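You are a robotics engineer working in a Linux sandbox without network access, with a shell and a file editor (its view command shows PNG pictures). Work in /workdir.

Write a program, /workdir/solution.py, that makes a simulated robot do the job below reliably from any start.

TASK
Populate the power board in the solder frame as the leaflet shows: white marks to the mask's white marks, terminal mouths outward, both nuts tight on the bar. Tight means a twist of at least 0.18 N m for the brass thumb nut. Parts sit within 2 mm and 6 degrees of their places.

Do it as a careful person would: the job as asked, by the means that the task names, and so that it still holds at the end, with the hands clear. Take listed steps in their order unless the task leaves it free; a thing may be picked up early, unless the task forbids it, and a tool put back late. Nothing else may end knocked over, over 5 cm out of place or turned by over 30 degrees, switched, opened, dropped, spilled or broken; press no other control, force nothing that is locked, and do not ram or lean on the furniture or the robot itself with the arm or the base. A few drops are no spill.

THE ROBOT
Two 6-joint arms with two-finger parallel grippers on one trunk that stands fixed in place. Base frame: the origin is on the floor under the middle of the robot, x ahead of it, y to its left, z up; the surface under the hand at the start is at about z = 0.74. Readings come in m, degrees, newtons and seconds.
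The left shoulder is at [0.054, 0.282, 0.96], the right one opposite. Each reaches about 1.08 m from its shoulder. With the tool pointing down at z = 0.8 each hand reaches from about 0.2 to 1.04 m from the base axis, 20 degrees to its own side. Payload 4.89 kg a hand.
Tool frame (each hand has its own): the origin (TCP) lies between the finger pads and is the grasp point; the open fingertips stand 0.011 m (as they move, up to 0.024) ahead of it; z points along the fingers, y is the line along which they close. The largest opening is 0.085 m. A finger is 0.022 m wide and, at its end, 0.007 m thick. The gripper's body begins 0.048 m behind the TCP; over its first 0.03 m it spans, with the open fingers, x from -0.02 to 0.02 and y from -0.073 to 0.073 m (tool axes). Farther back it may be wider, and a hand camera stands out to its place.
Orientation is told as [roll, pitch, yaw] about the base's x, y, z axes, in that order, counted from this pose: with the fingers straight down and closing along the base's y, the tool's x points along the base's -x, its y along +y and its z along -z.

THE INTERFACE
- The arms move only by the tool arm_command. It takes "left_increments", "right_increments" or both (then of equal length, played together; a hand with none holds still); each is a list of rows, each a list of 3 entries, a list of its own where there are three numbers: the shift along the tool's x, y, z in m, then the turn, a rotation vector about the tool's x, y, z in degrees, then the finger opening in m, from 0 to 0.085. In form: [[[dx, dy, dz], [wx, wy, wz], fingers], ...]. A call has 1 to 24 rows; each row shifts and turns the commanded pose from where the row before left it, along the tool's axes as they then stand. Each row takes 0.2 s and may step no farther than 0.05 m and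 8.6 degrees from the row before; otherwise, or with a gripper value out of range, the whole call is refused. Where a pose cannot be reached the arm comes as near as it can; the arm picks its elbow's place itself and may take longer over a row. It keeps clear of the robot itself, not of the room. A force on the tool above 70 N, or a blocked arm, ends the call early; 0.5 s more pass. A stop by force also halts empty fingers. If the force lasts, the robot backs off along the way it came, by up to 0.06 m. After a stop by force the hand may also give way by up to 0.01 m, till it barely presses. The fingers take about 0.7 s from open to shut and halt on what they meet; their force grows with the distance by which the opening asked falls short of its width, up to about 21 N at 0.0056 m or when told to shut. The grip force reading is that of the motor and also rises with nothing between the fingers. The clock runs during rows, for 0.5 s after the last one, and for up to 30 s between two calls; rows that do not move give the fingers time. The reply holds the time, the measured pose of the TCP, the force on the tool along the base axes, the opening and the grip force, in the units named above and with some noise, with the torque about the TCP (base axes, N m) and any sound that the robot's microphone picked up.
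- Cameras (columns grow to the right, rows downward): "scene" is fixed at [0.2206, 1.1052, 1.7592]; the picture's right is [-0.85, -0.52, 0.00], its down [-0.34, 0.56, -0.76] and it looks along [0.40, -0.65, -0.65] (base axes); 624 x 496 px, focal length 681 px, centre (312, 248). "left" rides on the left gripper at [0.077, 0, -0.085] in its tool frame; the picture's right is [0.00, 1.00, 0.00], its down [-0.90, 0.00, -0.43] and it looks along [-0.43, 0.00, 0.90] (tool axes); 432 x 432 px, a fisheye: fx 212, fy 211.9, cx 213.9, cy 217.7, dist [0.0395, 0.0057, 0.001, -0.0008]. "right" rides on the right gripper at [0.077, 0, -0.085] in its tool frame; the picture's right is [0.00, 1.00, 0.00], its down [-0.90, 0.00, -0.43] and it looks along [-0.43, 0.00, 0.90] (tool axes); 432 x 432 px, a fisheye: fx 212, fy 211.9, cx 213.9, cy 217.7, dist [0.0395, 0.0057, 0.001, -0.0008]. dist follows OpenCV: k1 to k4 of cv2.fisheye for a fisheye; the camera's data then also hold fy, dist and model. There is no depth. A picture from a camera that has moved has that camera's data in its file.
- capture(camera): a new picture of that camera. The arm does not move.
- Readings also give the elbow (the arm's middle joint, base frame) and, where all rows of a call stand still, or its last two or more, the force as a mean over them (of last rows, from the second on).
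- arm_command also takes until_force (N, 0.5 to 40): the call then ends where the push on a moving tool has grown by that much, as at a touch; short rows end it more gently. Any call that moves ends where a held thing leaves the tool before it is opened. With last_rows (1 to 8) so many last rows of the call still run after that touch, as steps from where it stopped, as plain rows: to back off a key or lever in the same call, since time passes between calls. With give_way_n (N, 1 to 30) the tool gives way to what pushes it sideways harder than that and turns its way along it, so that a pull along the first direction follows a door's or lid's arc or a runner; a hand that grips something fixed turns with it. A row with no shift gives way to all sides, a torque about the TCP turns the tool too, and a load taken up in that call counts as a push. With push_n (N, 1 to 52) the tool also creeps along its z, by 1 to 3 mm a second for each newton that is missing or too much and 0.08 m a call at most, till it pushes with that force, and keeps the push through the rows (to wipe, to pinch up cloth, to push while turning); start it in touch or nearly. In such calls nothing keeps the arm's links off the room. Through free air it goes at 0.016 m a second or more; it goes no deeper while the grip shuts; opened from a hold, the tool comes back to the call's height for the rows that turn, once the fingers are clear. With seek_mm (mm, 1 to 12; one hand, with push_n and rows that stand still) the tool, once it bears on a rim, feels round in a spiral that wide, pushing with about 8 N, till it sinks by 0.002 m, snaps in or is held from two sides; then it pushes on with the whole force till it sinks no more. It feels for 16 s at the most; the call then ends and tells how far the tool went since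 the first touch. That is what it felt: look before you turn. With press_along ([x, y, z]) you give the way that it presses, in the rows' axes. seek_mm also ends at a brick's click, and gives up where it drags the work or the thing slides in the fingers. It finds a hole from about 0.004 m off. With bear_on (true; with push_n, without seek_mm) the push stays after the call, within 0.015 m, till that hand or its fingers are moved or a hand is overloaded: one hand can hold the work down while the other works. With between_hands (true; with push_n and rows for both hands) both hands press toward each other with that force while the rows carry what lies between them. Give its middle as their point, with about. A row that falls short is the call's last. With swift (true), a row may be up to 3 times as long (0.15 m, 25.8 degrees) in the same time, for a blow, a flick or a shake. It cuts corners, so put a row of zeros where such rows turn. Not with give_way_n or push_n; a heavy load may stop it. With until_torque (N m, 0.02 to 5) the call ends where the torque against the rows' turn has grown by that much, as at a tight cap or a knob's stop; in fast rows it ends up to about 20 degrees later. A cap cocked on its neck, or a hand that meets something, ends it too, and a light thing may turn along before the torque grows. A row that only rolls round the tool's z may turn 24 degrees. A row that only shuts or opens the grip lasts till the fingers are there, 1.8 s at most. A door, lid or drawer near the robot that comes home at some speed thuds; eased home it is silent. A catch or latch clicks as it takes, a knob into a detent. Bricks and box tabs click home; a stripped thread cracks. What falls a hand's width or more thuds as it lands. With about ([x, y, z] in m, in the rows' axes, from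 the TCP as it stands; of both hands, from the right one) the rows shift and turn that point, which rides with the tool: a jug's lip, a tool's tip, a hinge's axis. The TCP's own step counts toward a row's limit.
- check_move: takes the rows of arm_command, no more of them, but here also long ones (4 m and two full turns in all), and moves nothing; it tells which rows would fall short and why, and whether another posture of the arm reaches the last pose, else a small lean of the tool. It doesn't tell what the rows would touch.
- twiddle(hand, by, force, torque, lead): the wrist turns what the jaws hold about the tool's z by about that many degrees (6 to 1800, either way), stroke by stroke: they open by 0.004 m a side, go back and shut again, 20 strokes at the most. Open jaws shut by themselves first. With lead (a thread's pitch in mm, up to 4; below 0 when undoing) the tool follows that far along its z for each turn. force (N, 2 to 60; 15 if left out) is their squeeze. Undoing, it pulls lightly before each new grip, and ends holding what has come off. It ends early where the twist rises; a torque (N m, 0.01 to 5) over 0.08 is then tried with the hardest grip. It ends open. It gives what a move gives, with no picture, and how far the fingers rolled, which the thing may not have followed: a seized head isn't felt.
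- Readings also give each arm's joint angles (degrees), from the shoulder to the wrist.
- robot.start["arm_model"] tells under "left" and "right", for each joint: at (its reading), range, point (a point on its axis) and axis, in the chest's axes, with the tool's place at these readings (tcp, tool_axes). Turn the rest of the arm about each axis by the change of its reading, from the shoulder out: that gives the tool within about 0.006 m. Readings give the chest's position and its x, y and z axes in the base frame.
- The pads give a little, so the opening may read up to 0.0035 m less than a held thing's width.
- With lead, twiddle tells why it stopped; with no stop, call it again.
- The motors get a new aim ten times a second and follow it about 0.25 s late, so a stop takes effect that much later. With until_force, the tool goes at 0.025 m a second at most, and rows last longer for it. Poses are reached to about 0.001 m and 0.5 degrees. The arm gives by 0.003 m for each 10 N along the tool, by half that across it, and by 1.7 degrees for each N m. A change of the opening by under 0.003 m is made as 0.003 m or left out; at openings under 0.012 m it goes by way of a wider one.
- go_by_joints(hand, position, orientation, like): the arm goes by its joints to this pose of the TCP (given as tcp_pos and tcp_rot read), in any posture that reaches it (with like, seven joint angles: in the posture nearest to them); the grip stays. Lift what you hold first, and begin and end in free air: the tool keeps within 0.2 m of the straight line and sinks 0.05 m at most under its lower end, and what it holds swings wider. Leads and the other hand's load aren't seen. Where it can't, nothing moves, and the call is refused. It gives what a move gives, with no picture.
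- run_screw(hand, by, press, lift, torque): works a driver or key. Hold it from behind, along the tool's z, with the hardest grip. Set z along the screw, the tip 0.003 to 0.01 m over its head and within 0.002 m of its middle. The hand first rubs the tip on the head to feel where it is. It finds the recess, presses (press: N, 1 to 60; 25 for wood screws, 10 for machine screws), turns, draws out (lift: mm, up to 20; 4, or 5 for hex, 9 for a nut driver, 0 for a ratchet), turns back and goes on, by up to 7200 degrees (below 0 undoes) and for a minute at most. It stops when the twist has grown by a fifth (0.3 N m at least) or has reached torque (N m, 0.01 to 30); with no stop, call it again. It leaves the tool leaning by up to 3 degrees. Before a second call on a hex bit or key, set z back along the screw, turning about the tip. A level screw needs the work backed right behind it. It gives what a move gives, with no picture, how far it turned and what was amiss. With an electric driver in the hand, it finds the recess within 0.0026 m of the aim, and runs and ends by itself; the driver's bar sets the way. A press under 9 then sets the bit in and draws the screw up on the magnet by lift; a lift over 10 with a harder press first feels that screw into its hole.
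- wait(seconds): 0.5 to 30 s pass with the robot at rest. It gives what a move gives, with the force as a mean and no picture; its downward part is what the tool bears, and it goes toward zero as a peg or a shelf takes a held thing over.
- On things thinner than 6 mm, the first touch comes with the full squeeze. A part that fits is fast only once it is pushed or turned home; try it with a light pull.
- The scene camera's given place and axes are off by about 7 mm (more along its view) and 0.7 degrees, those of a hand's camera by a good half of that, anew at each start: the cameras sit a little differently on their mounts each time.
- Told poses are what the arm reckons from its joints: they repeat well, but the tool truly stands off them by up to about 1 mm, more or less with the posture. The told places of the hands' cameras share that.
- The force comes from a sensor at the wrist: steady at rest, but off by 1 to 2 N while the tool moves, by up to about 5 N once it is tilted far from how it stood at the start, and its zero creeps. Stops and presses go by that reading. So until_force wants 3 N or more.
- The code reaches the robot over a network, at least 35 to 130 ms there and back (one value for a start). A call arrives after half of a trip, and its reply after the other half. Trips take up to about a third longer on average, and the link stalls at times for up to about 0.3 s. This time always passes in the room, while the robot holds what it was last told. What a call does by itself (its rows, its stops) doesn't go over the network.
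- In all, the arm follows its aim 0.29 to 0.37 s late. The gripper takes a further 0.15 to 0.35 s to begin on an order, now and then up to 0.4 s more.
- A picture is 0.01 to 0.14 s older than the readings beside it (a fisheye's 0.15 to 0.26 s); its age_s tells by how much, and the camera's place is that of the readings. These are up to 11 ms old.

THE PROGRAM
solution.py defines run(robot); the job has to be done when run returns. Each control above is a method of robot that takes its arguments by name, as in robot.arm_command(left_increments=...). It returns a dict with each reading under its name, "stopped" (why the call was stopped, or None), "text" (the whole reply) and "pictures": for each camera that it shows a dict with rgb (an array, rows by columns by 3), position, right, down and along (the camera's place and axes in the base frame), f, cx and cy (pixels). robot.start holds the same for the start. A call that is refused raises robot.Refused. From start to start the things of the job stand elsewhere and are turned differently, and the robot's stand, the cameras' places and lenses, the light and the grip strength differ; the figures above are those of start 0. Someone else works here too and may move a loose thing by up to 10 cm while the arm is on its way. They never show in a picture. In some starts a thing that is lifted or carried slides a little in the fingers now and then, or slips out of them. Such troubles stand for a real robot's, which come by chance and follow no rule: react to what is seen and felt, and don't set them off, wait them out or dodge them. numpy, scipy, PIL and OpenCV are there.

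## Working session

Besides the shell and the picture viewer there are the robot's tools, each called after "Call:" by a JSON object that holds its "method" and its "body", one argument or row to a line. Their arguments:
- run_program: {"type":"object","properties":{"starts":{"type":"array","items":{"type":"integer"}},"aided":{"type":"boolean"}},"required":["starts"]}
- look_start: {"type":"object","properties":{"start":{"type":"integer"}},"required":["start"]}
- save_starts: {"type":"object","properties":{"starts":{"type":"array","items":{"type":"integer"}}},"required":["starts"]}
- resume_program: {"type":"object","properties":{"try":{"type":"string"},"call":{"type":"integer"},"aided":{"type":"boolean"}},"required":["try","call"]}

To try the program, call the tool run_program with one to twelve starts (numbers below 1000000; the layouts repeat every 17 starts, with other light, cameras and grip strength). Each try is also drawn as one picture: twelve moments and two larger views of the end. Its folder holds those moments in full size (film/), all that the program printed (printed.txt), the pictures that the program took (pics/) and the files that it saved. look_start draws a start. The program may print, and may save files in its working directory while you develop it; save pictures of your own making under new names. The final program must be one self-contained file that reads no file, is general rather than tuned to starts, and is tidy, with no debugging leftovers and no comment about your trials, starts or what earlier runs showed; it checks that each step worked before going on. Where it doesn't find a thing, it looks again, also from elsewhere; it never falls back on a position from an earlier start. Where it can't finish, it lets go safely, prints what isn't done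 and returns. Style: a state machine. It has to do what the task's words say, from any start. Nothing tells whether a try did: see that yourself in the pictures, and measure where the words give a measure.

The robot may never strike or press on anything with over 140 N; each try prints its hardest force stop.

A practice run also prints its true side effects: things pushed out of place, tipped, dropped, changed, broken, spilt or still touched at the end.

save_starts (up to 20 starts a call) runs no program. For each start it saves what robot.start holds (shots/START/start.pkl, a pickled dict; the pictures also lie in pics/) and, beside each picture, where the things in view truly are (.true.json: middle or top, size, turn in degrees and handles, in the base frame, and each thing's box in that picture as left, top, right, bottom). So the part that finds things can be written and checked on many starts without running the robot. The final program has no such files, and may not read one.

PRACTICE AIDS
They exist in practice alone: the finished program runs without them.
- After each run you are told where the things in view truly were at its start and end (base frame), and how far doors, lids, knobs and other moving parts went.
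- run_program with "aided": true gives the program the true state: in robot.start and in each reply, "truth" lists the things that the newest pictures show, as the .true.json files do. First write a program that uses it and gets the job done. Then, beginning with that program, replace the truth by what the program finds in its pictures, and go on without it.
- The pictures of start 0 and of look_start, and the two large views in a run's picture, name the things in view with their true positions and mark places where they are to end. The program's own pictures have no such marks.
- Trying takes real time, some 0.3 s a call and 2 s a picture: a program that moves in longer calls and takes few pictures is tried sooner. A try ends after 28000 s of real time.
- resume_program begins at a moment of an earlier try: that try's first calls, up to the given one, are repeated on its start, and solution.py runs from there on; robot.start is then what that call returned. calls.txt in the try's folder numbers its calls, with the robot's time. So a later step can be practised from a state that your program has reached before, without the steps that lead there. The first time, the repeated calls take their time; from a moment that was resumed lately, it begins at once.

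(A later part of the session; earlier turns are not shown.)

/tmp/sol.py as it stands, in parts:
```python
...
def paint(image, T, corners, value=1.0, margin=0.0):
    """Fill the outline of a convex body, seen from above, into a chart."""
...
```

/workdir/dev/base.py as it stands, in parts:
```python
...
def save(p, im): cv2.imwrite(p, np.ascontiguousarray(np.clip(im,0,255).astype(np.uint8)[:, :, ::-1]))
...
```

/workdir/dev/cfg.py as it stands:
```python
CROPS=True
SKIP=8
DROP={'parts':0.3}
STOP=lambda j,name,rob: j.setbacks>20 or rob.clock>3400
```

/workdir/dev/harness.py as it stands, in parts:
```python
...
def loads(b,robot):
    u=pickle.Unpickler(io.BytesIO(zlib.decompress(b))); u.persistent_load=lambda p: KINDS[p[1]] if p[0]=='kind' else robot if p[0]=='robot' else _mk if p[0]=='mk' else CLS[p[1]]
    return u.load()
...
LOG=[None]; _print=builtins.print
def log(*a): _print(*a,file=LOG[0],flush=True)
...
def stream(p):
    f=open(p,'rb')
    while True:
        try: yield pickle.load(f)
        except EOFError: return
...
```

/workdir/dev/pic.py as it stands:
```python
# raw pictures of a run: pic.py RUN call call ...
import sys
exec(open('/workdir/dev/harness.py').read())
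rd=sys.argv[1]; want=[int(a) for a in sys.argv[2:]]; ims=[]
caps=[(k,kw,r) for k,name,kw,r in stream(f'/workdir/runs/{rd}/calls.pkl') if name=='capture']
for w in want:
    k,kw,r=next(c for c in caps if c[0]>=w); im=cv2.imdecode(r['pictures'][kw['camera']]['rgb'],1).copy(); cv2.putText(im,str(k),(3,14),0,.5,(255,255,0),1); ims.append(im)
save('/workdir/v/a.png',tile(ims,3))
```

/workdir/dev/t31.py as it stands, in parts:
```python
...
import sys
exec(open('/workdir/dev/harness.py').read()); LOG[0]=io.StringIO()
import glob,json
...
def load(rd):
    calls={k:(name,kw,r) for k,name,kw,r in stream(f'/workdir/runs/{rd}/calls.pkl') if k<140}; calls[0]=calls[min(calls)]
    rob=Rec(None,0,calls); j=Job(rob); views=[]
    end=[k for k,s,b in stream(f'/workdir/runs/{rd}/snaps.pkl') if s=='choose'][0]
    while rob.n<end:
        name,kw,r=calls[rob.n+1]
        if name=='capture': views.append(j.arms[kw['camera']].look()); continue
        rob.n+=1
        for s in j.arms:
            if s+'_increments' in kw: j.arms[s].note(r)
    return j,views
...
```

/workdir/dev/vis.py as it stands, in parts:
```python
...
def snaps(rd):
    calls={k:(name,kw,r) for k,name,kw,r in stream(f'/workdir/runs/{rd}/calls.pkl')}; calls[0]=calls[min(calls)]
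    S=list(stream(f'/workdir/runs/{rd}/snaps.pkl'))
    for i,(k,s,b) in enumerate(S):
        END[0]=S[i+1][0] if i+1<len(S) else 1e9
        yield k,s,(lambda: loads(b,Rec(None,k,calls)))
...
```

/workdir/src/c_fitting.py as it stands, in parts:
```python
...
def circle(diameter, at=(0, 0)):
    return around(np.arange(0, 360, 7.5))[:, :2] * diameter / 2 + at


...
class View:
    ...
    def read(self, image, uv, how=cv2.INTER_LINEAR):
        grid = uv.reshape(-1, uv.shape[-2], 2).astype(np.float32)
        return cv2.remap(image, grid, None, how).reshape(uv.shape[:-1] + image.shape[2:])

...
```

View /workdir/v/a.png

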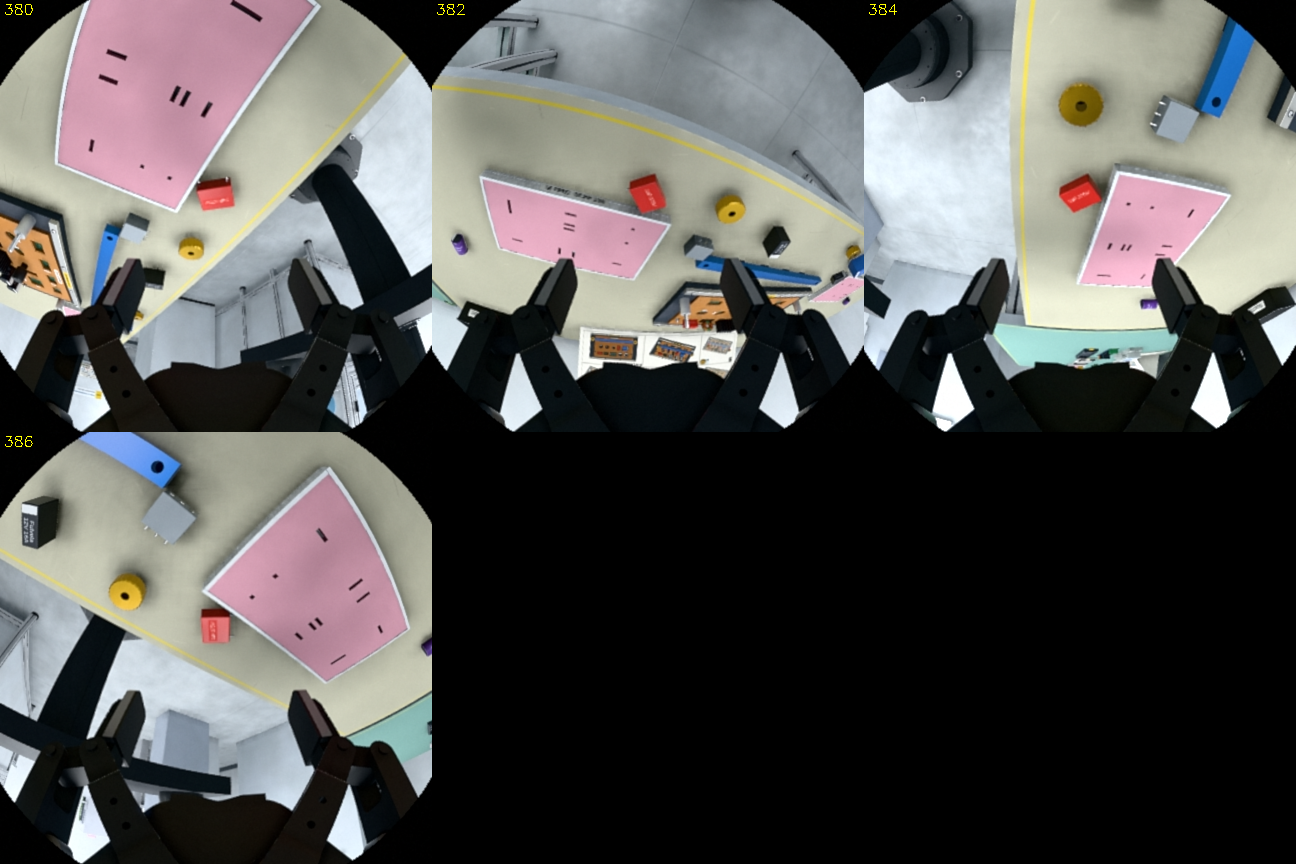

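```bash
cd /workdir; awk '/^#/{n=substr($1,2)+0} n>=100&&n<=175' runs/035_start25/log.txt | grep -v "identify.*None" | cut -c1-170 | head -50; python3 dev/pic.py 035_start25 122 124 126 128
```

```text
#103 t225 PLAN choke
    plan left tilt 14 w [10.] merit [1.49] spot None
#104 t238 PICK choke
    confirm True [ 1.7 -0.2 -0.1]
    feel short -0.3
    shut True gap 9.6 width 10.0 F [-0.5 -1.2  0.4]
    fit_grip left 1 share 0.97 move [-0.2 -0.2  1.3] [ 0.3 -5.  -0.4] off [0. 0. 0.] gap 9.6
#111 t250 CARRY choke
#111 t250 PUT_IN choke
    INJECTED drop at [846. -21. 831.] gap 0.0
Setback in state put_in: the choke slipped out
#113 t256 FIND_DROPPED choke
    identify black [796. -22.] choke@[788. -33. 766.] z[-0.96  0.21 -0.21] x[ 0.21  0.98 -0.  ] m1.02 s9.0
    identify black [884.  92.] choke@[902.  95. 751.] z[-0.99 -0.08 -0.11] x[ 0.09 -0.99 -0.08] m1.08 s9.0
    identify black [884. 122.] choke@[902. 137. 751.] z[-0.97 -0.24 -0.1 ] x[ 0.25 -0.95 -0.2 ] m1.08 s9.0
    TRUE now upright copper choke [789. -34. 765.] -105.0 93
#120 t273 LOOK_AGAIN choke
#120 t273 LOOK choke
#128 t312 CHOOSE choke
#128 t312 LOOK choke
#136 t355 PLAN choke
#136 t355 LOOK choke (aside)
#144 t370 PLAN choke (aside)
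#144 t370 CHOOSE choke (aside)
#144 t370 LOOK choke
#152 t383 PLAN choke
#152 t383 LOOK choke (aside)
#160 t397 PLAN choke (aside)
#160 t397 CHOOSE choke (aside)
#160 t397 LOOK choke
#168 t409 PLAN choke
#168 t409 LOOK choke (aside)
```

View /workdir/v/a.png

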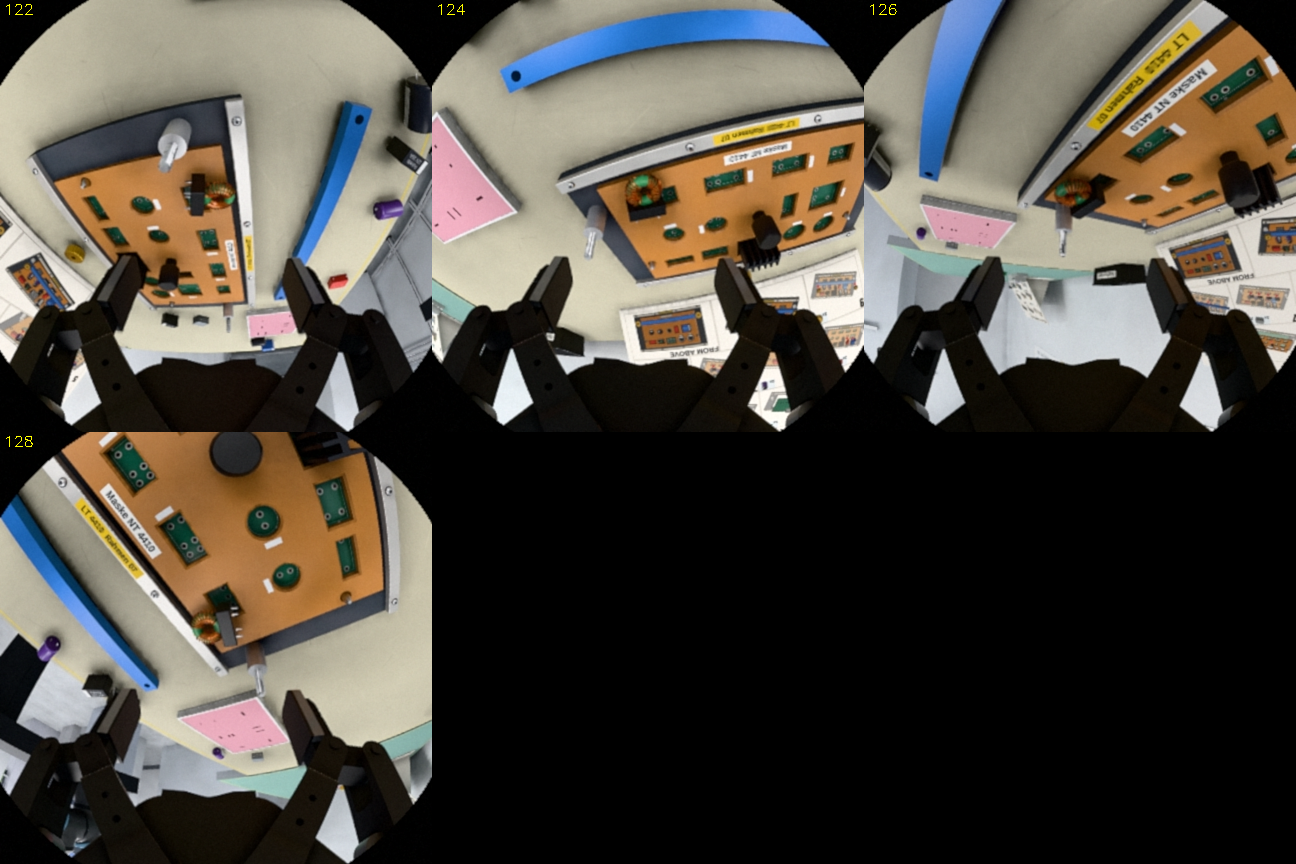

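```bash
cd /workdir; cat src/e_finding.py
```

```text
# ---------------------------------------------------------------- finding things in pictures

CHART_CORNER, CHART_STEP, CHART_SHAPE = np.array([0.48, -0.72]), 0.002, (400, 780)
CHART_GRID = (np.stack(np.indices(CHART_SHAPE), -1) * CHART_STEP + CHART_CORNER).astype(np.float32)


def chart_points(height):
    return np.dstack([CHART_GRID, np.zeros(CHART_SHAPE, np.float32) + np.float32(TABLE + height)])


def chart_cells(points):
    """The (row, column) of the table chart under each point."""
    cells = np.round((np.asarray(points)[..., :2] - CHART_CORNER) / CHART_STEP).astype(int)
    return tuple(np.clip(cells[..., i], 0, CHART_SHAPE[i] - 1) for i in (0, 1))


def chart(views, height, colour, flattest=0.55):
    """The evidence for a colour at some height over the table, from all views; steep views count most."""
    points = chart_points(height)
    total, weights = np.zeros(CHART_SHAPE, np.float32), np.full(CHART_SHAPE, 2e-3, np.float32)
    for view in views:
        near = np.argwhere(unit(view.eye - points[::4, ::4])[..., 2] > flattest) * 4
        if len(near):
            part = tuple(slice(near[:, i].min(), near[:, i].max() + 1) for i in (0, 1))
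            uv = view.project(points[part])
            weight = view.clear(uv) * np.maximum(unit(view.eye - points[part])[..., 2] - flattest, 0) ** 2
            weights[part] += weight
            total[part] += weight * view.read(view.map(colour), uv)
    return total / weights


def paint(image, T, corners, value=1.0, margin=0.0):
    """Fill the outline of a convex body, seen from above, into a chart."""
    cells = ((put(T, corners)[:, :2] - CHART_CORNER) / CHART_STEP)[:, ::-1]
    rim = [np.round(cells[hull_order(cells)] * 8).astype(np.int32)]
    cv2.fillPoly(image, rim, value, shift=3)
    if margin:
        cv2.polylines(image, rim, True, value, int(2 * margin / CHART_STEP) + 1, shift=3)


def disc(radius):
    return cv2.getStructuringElement(cv2.MORPH_ELLIPSE, (2 * int(round(radius / CHART_STEP)) + 1,) * 2)


def match_shape(evidence, filled, empty, yaws):
    """The level pose at which some solids best cover the evidence and others stay off it, and how well (up to 1)."""
    half = 2 * int(np.abs(np.vstack(empty)[:, :2]).max() / CHART_STEP * 0.72) + 1
    middle = CHART_CORNER + (half - 0.5) * CHART_STEP

    def coarse(image):
        return cv2.resize(image, None, fx=0.5, fy=0.5, interpolation=cv2.INTER_AREA)

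    best, evidence = (None, -9.0), coarse(evidence)
    for yaw in yaws:
        shapes = np.zeros((2, 2 * half, 2 * half), np.float32)
        for shape, solids in zip(shapes, (filled, empty)):
            for solid in solids:
                paint(shape, flat(*middle, 0, yaw), solid)
        on, off = coarse(shapes[0]), coarse(np.maximum(shapes[1] - shapes[0], 0))
        score = cv2.filter2D(evidence, -1, 0.65 * on / on.sum() - 0.35 * off / off.sum(), borderType=cv2.BORDER_CONSTANT)
        cell = np.unravel_index(np.argmax(score), score.shape)
        if score[cell] > best[1]:
            best = (flat(*(CHART_CORNER + (2 * np.array(cell) + 0.5) * CHART_STEP), TABLE, yaw), score[cell])
    return best


def match_flat(kind, evidence):
    """Where a large flat thing (its first solids) lies on a chart of its colour, but for a half turn."""
    wider = [solid + np.sign(solid - solid.mean(0)) * 0.012 for solid in kind.solids[:4]]
    T, score = match_shape(evidence, kind.solids[:4], wider, np.arange(0, 180, 3))
    return shift(0, 0, -kind.bottom) @ T, score


def nudged(T, x):
    """The pose, shifted and turned about its own origin by a small step along the outer axes."""
    return pose(twist(x)[:3, :3] @ T[:3, :3], T[:3, 3] + x[:3])


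def refine(kind, T, views, play, lean, reaches_px=(4, 3, 2, 1.5)):
    """Fit a pose to the edges, free by about play (m) along and lean (rad) about the base's axes."""
    spread = np.r_[np.broadcast_to(play, 3), np.broadcast_to(lean, 3)]
    x, share = fit_outline(views, kind.edges, lambda x, k: nudged(T, x), spread, reaches_px)
    return nudged(T, x), share


def orient(kind, T, views, trust=0.0):
    """Of the poses with this outline, the one that the cues speak for, and by how much over any unlike one."""
    if not kind.cues:
        return T, 9.0
    poses = T @ kind.turns
    alike = np.array([turn(Z, yaw)[:3, :3] for yaw in kind.alike])

    def nearness(P):
        traces = np.einsum("kij,nij->kn", P[:3, :3] @ alike, poses[:, :3, :3]).max(0)
        return np.maximum(1 - np.arccos(np.clip((traces - 1) / 2, -1, 1)) / 0.7, 0)

    votes = sum(cue.judge(views, poses) for cue in kind.cues) + trust * nearness(T) - 1e-3 * (np.arange(len(poses)) > 0)
    best = poses[np.argmax(votes)]
    lead = votes.max() - votes[nearness(best) == 0].max()
    if kind.borders:
        yaws = np.arange(-28, 28.5)
        best, turns = T if trust and angle_between(best, T) < 32 else best, np.array([turn(Z, yaw) for yaw in yaws])
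        contrast = sum(border.contrast(view, poses) for view in views
                       for poses in [refine(kind, best, [view], 0.15 * MM, 1e-4, (2, 1.5))[0] @ turns]
                       for border in kind.borders)
        best = best @ turns[np.argmax(np.convolve(contrast, [0.25, 0.5, 0.25], "same") - 0.08 * (yaws / 12) ** 2)]
    return best, lead


def inside(corners, points, margin=0.0):
    planes = ConvexHull(corners).equations
    near = ((points >= corners.min(0) - margin) & (points <= corners.max(0) + margin)).all(-1)
    near[near] = (points[near] @ planes[:, :-1].T + planes[:, -1]).max(-1) <= margin
    return near


VOXEL = 1.5 * MM


@lru_cache
def postures_of(kind):
    """The ways a part may lie or lean: rotations, leans, the origin's height, and voxels just in and outside it."""
    cloud = np.random.default_rng(0).uniform(-0.026, 0.026, (20000, 3))
    depth = [np.any([inside(solid, cloud, margin * MM) for solid in kind.solids], 0) for margin in (-3, -1, 2, 4)]
    tips = [(0, 0)] + [(lean, way) for lean in (14, 28) for way in range(0, 360, 60)]
    ways = [(turn(Z, yaw) @ turn(around(float(way)), lean) @ rest, lean) for rest in kind.rests
            for yaw in range(0, 1 if kind.round and abs(rest[2, 2]) > 0.99 else 180 if kind.cues else 360, 15)
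            for lean, way in tips]
    probes = [np.array([np.round(put(R, points) / VOXEL) for R, _ in ways], np.int32)
              for points in (cloud[depth[1] & ~depth[0]][:70], cloud[depth[3] & ~depth[2]][:50])]
    heights = np.array([-put(R, np.vstack(kind.solids))[:, 2].min() for R, _ in ways])
    return [R for R, _ in ways], np.array([lean for _, lean in ways]), heights, *probes


class Fill:
    """How well a part, in each of its postures, fills the space near a point that has its colour in all views."""

    def __init__(self, kind, views, near, floor, ground):
        self.kind, self.views, self.floor, self.ground = kind, views, floor, ground
        self.corner, shape = np.r_[near[:2] - 0.042, TABLE - 0.012], (58, 58, int((ground + 0.066) / VOXEL) + 2)
        voxels = (np.stack(np.indices(shape), -1) * VOXEL + self.corner).reshape(shape[0], -1, 3).astype(np.float32)
        total, seen, least = 0.0, 0.3, np.where(voxels[..., 2] < TABLE + floor, -1, 1)
        for view in views:
            uv = view.project(voxels)
            value, clear = view.read(view.map(kind.printed), uv), view.clear(uv)
            total, seen, least = total + value * clear, seen + clear, np.minimum(least, np.where(clear, value, 1))
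        self.fill, self.spill = (total / seen).ravel().astype(np.float32), least.ravel().astype(np.float32)
        self.strides = np.array([shape[1] * shape[2], shape[2], 1], np.int32)
        self.area = block(*[range(20, 38, 2)] * 2, range(shape[2])).astype(np.int32)
        self.rotations, self.leans, self.heights, self.within, self.without = postures_of(kind)

    def best_place(self, k, cells, low, high):
        """The score and the pose at the best of these cells for posture k, its foot between two heights."""
        lift = self.corner[2] + cells[:, 2] * VOXEL - TABLE - self.heights[k]
        cells = cells[(lift > low - VOXEL / 2) & (lift <= high + VOXEL / 2)]
        if not len(cells):
            return -9.0, np.eye(4)
        start = (cells @ self.strides)[:, None]
        score = (self.fill.take(start + self.within[k] @ self.strides, mode="clip").mean(1)
                 - 0.5 * self.spill.take(start + self.without[k] @ self.strides, mode="clip").mean(1))
        at = self.corner + cells[np.argmax(score)] * VOXEL
        at[2] = TABLE + self.heights[k] + low if low == high else at[2]
        return score.max() - 0.002 * self.leans[k], shift(at) @ self.rotations[k]

    def best_few(self, poses, shifts, count):
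        """Of these poses, each with its best shift: the unlike ones whose outlines suit the pictures best."""
        scores = np.array([likeness(self.kind, T, self.views, shifts).mean(0) for T in poses])
        chosen = []
        for k in np.argsort(-scores.max(1)):
            T = shift(shifts[np.argmax(scores[k])]) @ poses[k]
            if len(chosen) < count and all(outline_gap(self.kind, T, other) > 0.0028 for other in chosen):
                chosen.append(T)
        return chosen

    def resting(self):
        """Rough poses at which the part lies flat on the floor or on the ground beside it, or stands on its leads."""
        kind, floors = self.kind, (self.floor, self.ground)[:1 + (self.ground > self.floor + 0.004)]
        rests = list(product(floors, kind.rests)) + [(self.floor + LEAD * MM, kind.rests[0])] * (not kind.round)
        poses = [self.best_place(k, self.area, height, height)[1] for k in np.flatnonzero(self.leans == 0)
                 for height, rest in rests if np.allclose(self.rotations[k][2], rest[2])]
        return self.best_few(poses, block(*[range(-3, 4)] * 2, [0]) * VOXEL, 4)

    def leaning(self):
        """Rough poses at which the part may lean on something as high as the ground."""
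        span = (-0.0015, self.ground + 0.006)
        T = max((self.best_place(k, self.area, *span) for k in np.flatnonzero(self.leans == 0)), key=itemgetter(0))[1]
        cells = (np.round((T[:3, 3] - self.corner) / VOXEL) + block(*[range(-3, 4)] * 3)).astype(np.int32)
        places = sorted((self.best_place(k, cells, *span) for k in range(len(self.leans))), key=itemgetter(0))
        return self.best_few([T for _, T in places[-60:]], block(*[range(-1, 2)] * 3) * VOXEL, 4)


def outline_gap(kind, A, B, ways=unit(np.random.default_rng(1).normal(size=(60, 3)))):
    """How far apart the surfaces of a part at two poses lie at most."""
    a, b = ((put(T, np.vstack(kind.solids)) @ ways.T).max(0) for T in (A, B))
    return abs(a - b).max()


def likeness(kind, T, views, shifts=0 * Z):
    """For each view (and each shift of the part), from -1 to 1: does its colour fill its outline and end there?"""
    hull, marks = Body(np.vstack([edge.corners for edge in kind.edges]) / MM, step=2.0), []
    for view in views:
        points, _, outward = hull.edges(put(inv(T), view.eye))
        rings = np.stack([points * 0.3, points * 0.65, points - 1.5 * MM * outward, points + 2.2 * MM * outward])
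        uv = view.project(put(T, rings) + shifts[..., None, None, :])
        value, clear = view.read(view.map(kind.printed), uv), view.clear(uv)
        marks.append(np.sum(value * clear * [[0.15], [0.2], [0.3], [-0.35]], (-2, -1))
                     / len(points) / np.maximum(clear.mean((-2, -1)), 0.5))
    return np.array(marks)


def locate_part(kind, views_at, near, floor, ground):
    """The best pose of a part of this kind near a point, and its merit (above 1 for a good fit).

    views_at(point) gives the views with all that may hide a thing at that point marked as blocked.
    """
    def fit(T, bonus, *freedom):
        views = views_at(T[:3, 3])
        T, share = refine(kind, T, views, *freedom)
        return T, share + bonus + likeness(kind, T, views).mean()

    fill = Fill(kind, views_at(near + (ground - floor) * Z), near, floor, ground)
    fits = [fit(T, 0.1, (0.002, 0.002, 0.0002), (0.005, 0.005, 0.12)) for T in fill.resting()]
    if 0.6 < max(merit for _, merit in fits) < 1.65:
        fits += [fit(T, 0.0, 0.002, 0.12, (3, 2, 1.5)) for T in fill.leaning()]
    return max(fits, key=itemgetter(1))
```

```bash
cd /workdir; sed -n 1,265p src/d_kinds.py
```

```text
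# ---------------------------------------------------------------- what the things look like (sizes in mm)

LEAD = 4.5
WHITE, DARK = (1, 1, 1), (-1, -1, -1)
HALF_TURNS = [np.eye(4), turn(Z, 180), turn(X, 180), turn(Y, 180)]
BOX_RESTS = [np.eye(4), turn(X, 90), turn(Y, 90)]


def brick(width, depth, height, at=(0, 0, 0)):
    return block((-width / 2, width / 2), (-depth / 2, depth / 2), (-height / 2, height / 2)) + at


def slab(width, depth, z0, z1, at=(0, 0)):
    return brick(width, depth, z1 - z0, (*at, (z0 + z1) / 2))


class Cue:
    """A sign of how a thing is turned: some spots are lighter than others by about step (below 0: are not)."""

    def __init__(self, light, dark, normal, step=60.0, image="light", slack=-0.2):
        self.light, self.dark = np.array(light) * MM, np.array(dark) * MM
        self.normal, self.step, self.image, self.slack = np.array(normal, float), step, image, slack
        self.middle = self.light.mean(0)

    def judge(self, views, T):
        """For a stack of poses: near 1 where the sign shows, below 0 where it should show and does not."""
        total, weights = 0.0, 0.25
        for view in views:
            ray = view.eye - T[:, :3, :3] @ self.middle - T[:, :3, 3]
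            weight = np.clip(np.sum(unit(ray) * (T[:, :3, :3] @ self.normal), 1) + self.slack, 0, 0.5)
            weight *= np.minimum(0.16 / np.linalg.norm(ray, axis=1), 1.2) ** 2
            levels = []
            for spots in (self.light, self.dark):
                uv = view.project(spots @ T[:, :3, :3].transpose(0, 2, 1) + T[:, None, :3, 3])
                clear = view.clear(uv)
                weight = weight * np.clip(2 * clear.mean(1) - 1, 0, 1)
                levels.append(np.sum(view.read(view.map(self.image), uv) * clear, 1) / np.maximum(clear.sum(1), 1))
            rise = (levels[0] - levels[1]) / self.step
            total = total + weight * (np.clip(rise if self.step > 0 else 0.8 - abs(rise), -0.3, 1.3) - 0.3)
            weights = weights + weight
        return total / weights


class Stripe:
    """A white stripe on a round thing, about its -x: on a ring of spots it spans half degrees to either side."""

    STEP = 3
    TURNS = [flip @ turn(Z, angle) for flip in HALF_TURNS[::2] for angle in range(0, 360, 3)]

    def __init__(self, radius, heights, half, on_top=False):
        outward = around(np.arange(180.0, 540, self.STEP))[:, None]
        self.spots = (outward * radius + np.array(heights)[:, None] * Z) * MM
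        self.normals, self.half = outward * 0 + Z if on_top else outward, round(half / self.STEP)

    def judge(self, views, T):
        """Like a cue's, for a pose in all TURNS."""
        return np.concatenate([self.votes(views, base) for base in T[::len(self.spots)]])

    def votes(self, views, T):
        def ahead(values, steps):
            return np.array([np.roll(values, -k) for k in steps])

        spots, total, weights = put(T, self.spots), 0.0, 0.25
        for view in views:
            uv, ray = view.project(spots), view.eye - spots
            clear = view.clear(uv)
            light = np.sum(view.read(view.map("light"), uv) * clear, 1) / np.maximum(clear.sum(1), 1)
            seen = np.mean(clear * np.clip(np.sum(unit(ray) * (self.normals @ T[:3, :3].T), 2) - 0.45, 0, 0.4), 1)
            seen *= min(0.16 / np.linalg.norm(ray.mean((0, 1))), 1.2) ** 2
            for side in (1, -1):
                within, beyond = (side * (self.half + way * np.arange(1, 5)) for way in (-1, 1))
                rise = np.log(ahead(light, within).mean(0) + 15) - np.log(ahead(light, beyond).mean(0) + 15)
                weight = ahead(seen, np.r_[within[:2], beyond[:2]]).min(0) * (ahead(seen, [within[3], beyond[3]]).min(0) > 0)
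                total, weights = total + weight * (np.clip(rise / 1.1, -0.3, 1.8) - 0.3), weights + weight
            dark = ahead(seen * np.clip((70 - light) / 30, 0, 1), range(2 - self.half, self.half - 1)).mean(0)
            total, weights = total - 2 * dark, weights + dark
        return total / weights


class Border:
    """A straight border of white print: its ends, the way out of the white, and its face's normal."""

    def __init__(self, start, end, outward, normal):
        self.points, self.outward, self.normal = np.linspace(start, end, 16) * MM, outward, normal
        self.slack, self.steepest = ((-1, -0.5, 0, 0.5, 1), 0.3) if normal[2] else ((0,), 0.5)

    def contrast(self, view, T):
        """For a stack of poses: from 0 to 1, how sharply the picture steps from white to dark along the border."""
        def pixels(step):
            return view.project((self.points + step * self.outward) @ T[:, :3, :3].transpose(0, 2, 1) + T[:, None, :3, 3])

        uv, light = pixels(0.0), view.map("light")
        along = unit(uv[:, -1:] - uv[:, :1])
        out = along[..., ::-1] * [1, -1]
        out = out * np.sign(np.sum(out * (pixels(MM) - uv), -1, keepdims=True))
        ray = unit(view.eye - T[:, :3, :3] @ self.points.mean(0) - T[:, :3, 3])
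        seen = view.clear(uv) * np.clip((np.sum(ray * (T[:, :3, :3] @ self.normal), 1) - self.steepest) * 12, 0, 1)[:, None]
        deep = view.read(light, pixels(-1.8 * MM))
        rises = [np.minimum(view.read(light, uv + (k - 0.8) * out), 1.3 * deep) - view.read(light, uv + (k + 0.8) * out)
                 for k in self.slack]
        return np.max([np.mean(seen * np.sqrt(np.clip(rise - 8, 0, 150) / 150), 1) for rise in rises], 0)


def lead_cue(leads, bottom):
    on = np.array([[x, y, bottom - z] for x, y in leads for z in (2.0, 2.8, 3.6)])
    return Cue(on, np.vstack([on + 3.5 * X, on - 3.5 * X]), -Z, 25.0, "ridge", 0.25)


def band_cue(width, depth, top):
    across = np.linspace(-0.35, 0.35, 5) * depth
    return Cue(block(np.array([2.2, 3.8]) - width / 2, across, [top]),
               block([7.6 - width / 2, width / 2 - 1.8], across, [top]), Z, 0.7, "shade")


class Kind:
    """A sort of thing.

    solids: its convex pieces, with their shades; edges: what shows in a picture;
    colour: its colour names; pale: those of its print and its glints;
    turns: the turns that keep its outline, told apart by the cues; rests: how it may lie on a table;
    borders: the print that tells a round thing's turn more finely;
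    faces: for each closing direction of a grip, the solid that the pads bear on (ends: the same for top and leads);
    alike: the turns about its upright axis that make no difference.
    """

    def __init__(self, name, colour, solids, edges=None, cues=(), turns=HALF_TURNS[:2], rests=BOX_RESTS[:1],
                 faces=(), leads=(), borders=(), pale="", alike=(0,), shades=None):
        self.name, self.colour, self.cues, self.rests = name, colour, cues, rests
        self.printed = " ".join([colour] + [word + "?" for word in pale.split()])
        self.shades = shades or [colour.split()[0]] * len(solids)
        self.solids = [solid * MM for solid in solids]
        self.edges, self.borders = edges or [Body(solid) for solid in solids], list(borders)
        self.turns, self.alike, self.leads = np.array(turns), alike, leads
        self.faces = [(around(angle), solid * MM) for angle, solid in faces]
        corners = np.vstack(self.solids)
        self.bottom, self.top = corners[:, 2].min(), corners[:, 2].max()
        tips = [[x * MM, y * MM, self.bottom - LEAD * MM] for x, y in leads]
        self.corners, self.tips = np.vstack([corners] + tips), np.reshape(tips, (-1, 3))
        self.radius = np.linalg.norm(self.corners[:, :2], axis=1).max()
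        self.round = len(faces) > 2
        self.ends = [(Z, self.corners)] if tips and cues else []


def box_part(name, colour, size, leads, cues, turns=HALF_TURNS, **more):
    body = brick(*size)
    return Kind(name, colour, [body], [Body(brick(*(np.array(size) - 0.4)))], cues + [lead_cue(leads, -size[2] / 2)],
                turns, BOX_RESTS, [(0, body), (90, body)], leads, **more)


def can_part(name, colour, diameter, height, pitch):
    r, h = diameter / 2, height / 2
    body, leads = drum(r, -h, h, 48), [(-pitch, 0), (pitch, 0)]
    cues = [Stripe(r, np.linspace(6.5 - h, h - 2.5, 9), 30), Stripe(0.78 * r, [h], 42, True), lead_cue(leads, -h)]
    borders = [Border(around(180.0 + 30 * s) * r + (6 - h) * Z, around(180.0 + 30 * s) * r + (h - 2) * Z,
                      around(180.0 + 120 * s), around(180.0 + 30 * s)) for s in (1, -1)]
    borders.append(Border((-0.58 * r, -0.6 * r, h), (-0.58 * r, 0.6 * r, h), X, Z))
    return Kind(name, colour, [body], [Body(drum(r - 0.15, 0.1 - h, h - 0.1, 48))], cues, Stripe.TURNS, BOX_RESTS[:2],
                [(angle, body) for angle in range(0, 180, 15)], leads, borders, pale="white black")


def choke_part():
    base = slab(26, 17, -15.25, -6.25)
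    ring = np.vstack([around(np.arange(0, 360, 12))[:, [0, 2, 1]] * (7.8 + 4.7 * np.cos(a)) + [0, 4.7 * np.sin(a), 2.75]
                      for a in np.radians(np.arange(-90, 91, 30))])
    disc = drum(12.5, -5, 5)[:, [0, 2, 1]] + [0, 0, 2.75]
    rests = [np.eye(4), turn(X, 102), turn(X, -102), turn(Y, 90), turn(Y, -90)]
    return Kind("choke", "black coil", [base, disc], [Body(base), Body(ring)], turns=HALF_TURNS[:1],
                rests=rests, faces=[(0, base), (90, disc)], leads=block((-8, 8), (-5, 5), [0])[:, :2],
                pale="orange green", alike=(0, 180))


def terminal_part():
    poles = np.array([-7.5, 0, 7.5])
    cues = [Cue(block(poles, (-1.6, 1.6), [11]), np.vstack([block(poles, (-4.8, 4.8), [11]),
                block((-3.75, 3.75), (-2.6, 2.6), [11])]), Z, 0.25, "shade")]
    cues += [Cue(block(poles, [7.5 * side], (-4, 8)), block(poles, [7.5 * side], (2, 3.5)), side * Y, -0.5 * side, "shade")
             for side in (1, -1)]
    return box_part("terminal", "grey", (24, 15, 22), [(x, 2.5) for x in poles], cues,
                    [turn(Y, a) @ T for a in (0, 90) for T in HALF_TURNS])


def nut_part():
    head = drum(13, -5, 5)
    cues = [Cue(drum(4.6, z, z, 4), [[0, 0, z]], np.sign(z) * Z, 1.0, "brass") for z in (5, -11)]
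    return Kind("nut", "brass", [head, drum(6, -11, -5)], [Body(drum(12.8, -5, 5))], cues, HALF_TURNS[::2],
                [turn(X, angle) for angle in (0, 180, 90, 55)], [(angle, head) for angle in range(0, 180, 30)],
                alike=range(0, 360, 30))


BIG = can_part("large capacitor", "black", 25, 35, 5)
PURPLE = can_part("purple capacitor", "purple", 18, 27, 3.75)
CHOKE, TERMINAL, NUT = choke_part(), terminal_part(), nut_part()
RELAY = box_part("relay", "black", (29, 14, 22), block((-10.6, 4, 10.5), (-3.8, 3.8), [0])[:, :2],
                 [band_cue(29, 14, 11)], pale="white")
TRANSFORMER = box_part("transformer", "blue", (33, 28, 27), [(-10, -10), (-10, 10), (7, -10), (7, 10)],
                       [band_cue(33, 28, 13.5)], [turn(X, a) @ T for a in (0, 90) for T in HALF_TURNS], pale="white")
FILM = box_part("film capacitor", "red", (27, 12, 22), [(-11, 0), (11, 0)],
                [Cue(block(range(-8, 9, 2), [6 * s], (1.5, 2.8)), block(range(-8, 9, 2), [6 * s], (-1.5, -2.8)),
                     s * Y, 35.0) for s in (1, -1)], pale="pink white", alike=(0, 180))
PARTS = {CHOKE: 1, BIG: 2, FILM: 2, TRANSFORMER: 1, PURPLE: 2, TERMINAL: 2, RELAY: 2, NUT: 2}

# The frame's axes: x along its length, y away from the posts, z up from the table.
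LEDGE, BOARD_TOP, PLATE_TOP, MASK_TOP, SHOULDER, BAR_TOP, STUD_TOP = 8.4, 10.0, 13.0, 18.0, 37.3, 47.3, 59.0
PITCH, THREAD = 1.0 * MM, 6.2 * MM
POSTS = [(-128, -44), (128, -44)]
PINS = [(-107.6, 36), (107.6, 36)]
HEAT_SINK = (0, 44)

# The leaflet's step, the part, the middle of its window, and the turn that brings mark to mark or mouth outward.
WINDOWS = [(4, CHOKE, (43, 43), 0), (4, BIG, (-43, 43), 90), (4, BIG, (-80, 43), 90),
           (5, FILM, (80, 43), 0), (5, FILM, (-30, 0), 90), (5, TRANSFORMER, (-70, 0), 0),
           (6, PURPLE, (38, 0), 180), (6, PURPLE, (76, 0), 90),
           (7, TERMINAL, (-75, -44), 0), (7, TERMINAL, (75, -44), 0), (7, RELAY, (-26, -44), 0), (7, RELAY, (26, -44), 0)]


def window_outline(kind, at, yaw):
    width, depth = np.ptp(kind.solids[0][:, :2], axis=0) / MM + 0.6
    return circle(width, at) if kind.round else oblong(*((depth, width) if yaw % 180 else (width, depth)), at)


def frame_kind():
    posts = [drum(7.5, PLATE_TOP, SHOULDER, 24, at) for at in POSTS]
    solids = []
    for x, y, top in ((96, 60, LEDGE), (101, 65, PLATE_TOP)):
        solids += [slab(142 - x, 148, 0, top, ((142 + x) / 2 * s, 0)) for s in (1, -1)]
        solids += [slab(284, 74 - y, 0, top, (0, (74 + y) / 2 * s)) for s in (1, -1)]
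    solids += [slab(284, 10, 0, 19, (0, 79 * s)) for s in (1, -1)] + posts
    solids += [drum(2.6, SHOULDER, STUD_TOP, 8, at) for at in POSTS] + [drum(2, PLATE_TOP, 25, 8, at) for at in PINS]
    edges = [Rim(oblong(192, 120), [(0, 3), (0, 8)], DARK, hole=True)]
    edges += [Rim(oblong(284, 10, (0, 79 * s)), [(0, 19)], WHITE) for s in (1, -1)] + [Body(post) for post in posts]
    label = np.arange(-28, 29, 4)
    cues = [Cue(block(label, [79], [19]), block(label, [-79], [19]), Z),
            Cue(block((-128, 128), (-47, -41), [SHOULDER]), block((-128, 128), (47, 41), [SHOULDER]), Z)]
    return Kind("frame", "slate", solids, edges, cues, shades=["black grey"] * len(solids))


def board_kind():
    sink = slab(34, 20, 1.6, 33.6, HEAT_SINK)
    spots = block((-12, -6, 0, 6, 12), (40, 44, 48), [12])
    return Kind("board", "green", [slab(200, 128, 0, 1.6), sink],
                [Rim(oblong(200, 128), [(0, 1.6), (0, 0)], None), Body(sink, DARK, 1.5)],
                [Cue(spots * [1, -1, 1], spots, Z, 30.0)], faces=[(0, sink), (90, sink)], shades=["green", "black grey"])


def mask_kind():
    knob = drum(10, 15, 35)
    edges = [Rim(oblong(230, 136), [(0, 5), (0, 0)], (1, 0, -1)), Body(knob, DARK, 1.2)]
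    edges += [Rim(window_outline(*window[1:]), [(0, 2.6), (0, 0)], (1, 0, -1), hole=True) for window in WINDOWS]
    label = block(np.arange(-22, 23, 4), (-64.5, -59.5), [5])
    return Kind("mask", "orange", [slab(230, 136, 0, 5), knob], edges, [Cue(label, label * [1, -1, 1], Z)],
                faces=[(angle, knob) for angle in range(0, 180, 15)], shades=["orange", "black"])


def bar_kind():
    body = slab(274, 16, 0, 10)
    return Kind("bar", "blue", [body, slab(170, 12, -4, 0)], [Body(body, step=1.5)], turns=HALF_TURNS[:1],
                faces=[(90, slab(40, 16, 0, 10))], alike=(0, 180))


FRAME, BOARD, MASK, BAR = frame_kind(), board_kind(), mask_kind(), bar_kind()
FOAM = Kind("foam", "pink", [slab(178, 116, 0, 11)], [Rim(oblong(170, 108), [(0, 11)], (0, -1, 0))],
            turns=HALF_TURNS[:1])
LEAFLET_WIDTH, LEAFLET_HEIGHT, LEAFLET_RUN = 427, 260, 150
```

```bash
cd /workdir; for r in runs/*/; do [ -f $r/log.txt ] && awk -v r=$(basename $r) '/^#/{last=$0} /INJECTED/{inj=1} /slipped out/{ if(!inj) print r, last, "|", $0; inj=0}' $r/log.txt; done | cut -c1-200; ls runs | wc -l; grep -l "left the" runs/*/log.txt | head -20
```

```text
021_start0 #768 t1680 FIND_FRAME bar | Setback in state find_frame: the bar slipped out
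021_start4 #141 t332 PUT_ASIDE large capacitor | Setback in state put_aside: the large capacitor slipped out
023_start4 #64 t144 PUT_IN board | Setback in state put_in: the board slipped out
035_start18 #916 t2055 PUT_IN bar | Setback in state put_in: the bar slipped out
035_start19 #80 t177 PICK mask | Setback in state lift: the mask slipped out
035_start23 #544 t1270 PICK transformer | Setback in state lift: the transformer slipped out
035_start25 #1293 t2982 PUT_IN nut | Setback in state put_in: the nut slipped out
65
runs/021_start0/log.txt
runs/021_start4/log.txt
runs/023_start4/log.txt
runs/027_start7/log.txt
runs/035_start18/log.txt
runs/035_start19/log.txt
runs/035_start23/log.txt
runs/035_start25/log.txt
```

```bash
cd /workdir; for r in runs/0[0-3]*/; do b=$(basename $r); [ -f $r/log.txt ] && echo -n "$b:$(grep -c 'PICK' $r/log.txt) "; done; echo; grep -h -B3 -A3 "slipped out" runs/035_start23/log.txt | cut -c1-220 | head -60
```

```text
014_start0:0 015_start0:3 016_start0:0 017_start0:2 018_start0:8 019_start0:11 020_start0:4 020_start1:3 020_start2:3 020_start4:3 020_start5:2 020_start6:0 021_start0:22 021_start1:20 021_start2:5 021_start4:13 021_start5:20 021_start6:21 023_start10:22 023_start11:22 023_start4:14 023_start7:11 023_start8:19 023_start9:2 024_start11:1 024_start16:0 024_start4:1 024_start7:1 025_start16:1 025_start7:1 026_start7:0 027_start7:0 028_start7:0 029_start7:0 030_start7:0 031_start11:0 032_start4:0 033_start16:0 034_start12:18 034_start13:18 034_start14:20 034_start15:21 034_start16:18 034_start9:19 035_start18:25 035_start19:16 035_start22:10 035_start23:26 035_start25:24 035_start27:31 
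    feel short 0.0
    shut True gap 32.8 width 33.0 F [-0.3  0.1  0.8]
    #551 left {} F[-0.1, -0.2, -0.7] row 7 (left hand): the held thing left the tool; the commanded pose is now the measured one 
Setback in state lift: the transformer slipped out
#551 t1289 FIND_DROPPED transformer
    identify blue [758. 590.] transformer@[756. 590. 758.] z[-0.01  0.    1.  ] x[-0.59 -0.81 -0.  ] m1.65 s0.8
    identify black [602. 776.] None
--
#602 t1393 CARRY purple capacitor
#602 t1393 HAND_OVER purple capacitor
    INJECTED drop at [668.   8. 836.] gap 0.0
Setback in state hand_over: the purple capacitor slipped out
#604 t1399 FIND_DROPPED purple capacitor
    identify purple [850. -74.] None
    TRUE now purple capacitor [849. -72. 749.] 149.0 90
--
#759 t1730 PUT_ASIDE terminal
    #760 right {} F[-0.1, 0.4, -1.2]  ['heard: thud']
    INJECTED drop at [712.  -6. 827.] gap 0.0
Setback in state put_aside: the terminal slipped out
#761 t1734 FIND_DROPPED terminal
    identify grey [666. -10.] terminal@[667.  -8. 748.] z[ 0.84  0.55 -0.  ] x[-0.55  0.84 -0.  ] m1.67 s0.6
    TRUE now grey terminal block [628. 390. 747.] 157.0 90
--
#889 t2037 CARRY relay
#889 t2037 PUT_IN relay
    INJECTED drop at [840. 255. 828.] gap 0.0
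Setback in state put_in: the relay slipped out
#891 t2042 FIND_DROPPED relay
    identify brass [934. 214.] None
    identify brass [942. 180.] None
--
#993 t2299 CARRY relay
#993 t2299 PUT_IN relay
    INJECTED drop at [757.  80. 830.] gap 0.0
Setback in state put_in: the relay slipped out
#995 t2304 FIND_DROPPED relay
    identify black [900. 120.] None
    identify black [776.  60.] relay@[767.  52. 747.] z[ 1.   -0.07 -0.  ] x[-0.07 -1.    0.  ] m1.47 s0.1
```

```bash
cd /workdir; cat > dev/t40.py <<'EOF'
# chart of table + injected drops and where they ended
import sys,re
exec(open('/workdir/dev/harness.py').read()); LOG[0]=io.StringIO()
ims=[]
for rd in sys.argv[1:]:
    k,s,b=[x for x in stream(f'/workdir/runs/{rd}/snaps.pkl') if x[1]=='choose'][0]
    j=loads(b,None); w=j.world
    im=np.dstack([w.table*90]*3).astype(np.uint8)
    for t in w.things:
        paint(im,t.T,t.kind.corners,(200,120,160) if t.kind is FOAM else (150,150,0) if t.kind in LARGE else (0,160,0))
    px=lambda p:(int((p[1]/1000-CHART_CORNER[1])/CHART_STEP),int((p[0]/1000-CHART_CORNER[0])/CHART_STEP))
    cv2.circle(im,px(j.station*1000),5,(0,255,255),1)
    L=open(f'/workdir/runs/{rd}/log.txt').read().split('INJECTED drop at')[1:]
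    for seg in L:
        p=[float(x) for x in re.findall(r'-?[\d.]+',seg.split(']')[0])]
        tr=[[float(x) for x in re.findall(r'-?[\d.]+',m)] for m in re.findall(r'TRUE now[^\[]*\[([^\]]*)\]',seg.split('LOOK')[0].split('SURVEY')[0])]
        cv2.circle(im,px(p),3,(255,0,0),-1)
        if tr:
            q=min(tr,key=lambda q:np.hypot(q[0]-p[0],q[1]-p[1])); cv2.line(im,px(p),px(q),(255,255,255),1)
    im=np.ascontiguousarray(im[::-1,::-1]); cv2.putText(im,rd,(5,15),0,.5,(255,255,0)); ims.append(im)
save('/workdir/v/a.png',np.vstack([np.hstack(ims[i:i+2]) for i in range(0,len(ims),2)]))
EOF
python3 dev/t40.py 035_start18 035_start19 035_start22 035_start23 035_start25 035_start27
```

```text
(no output)
```

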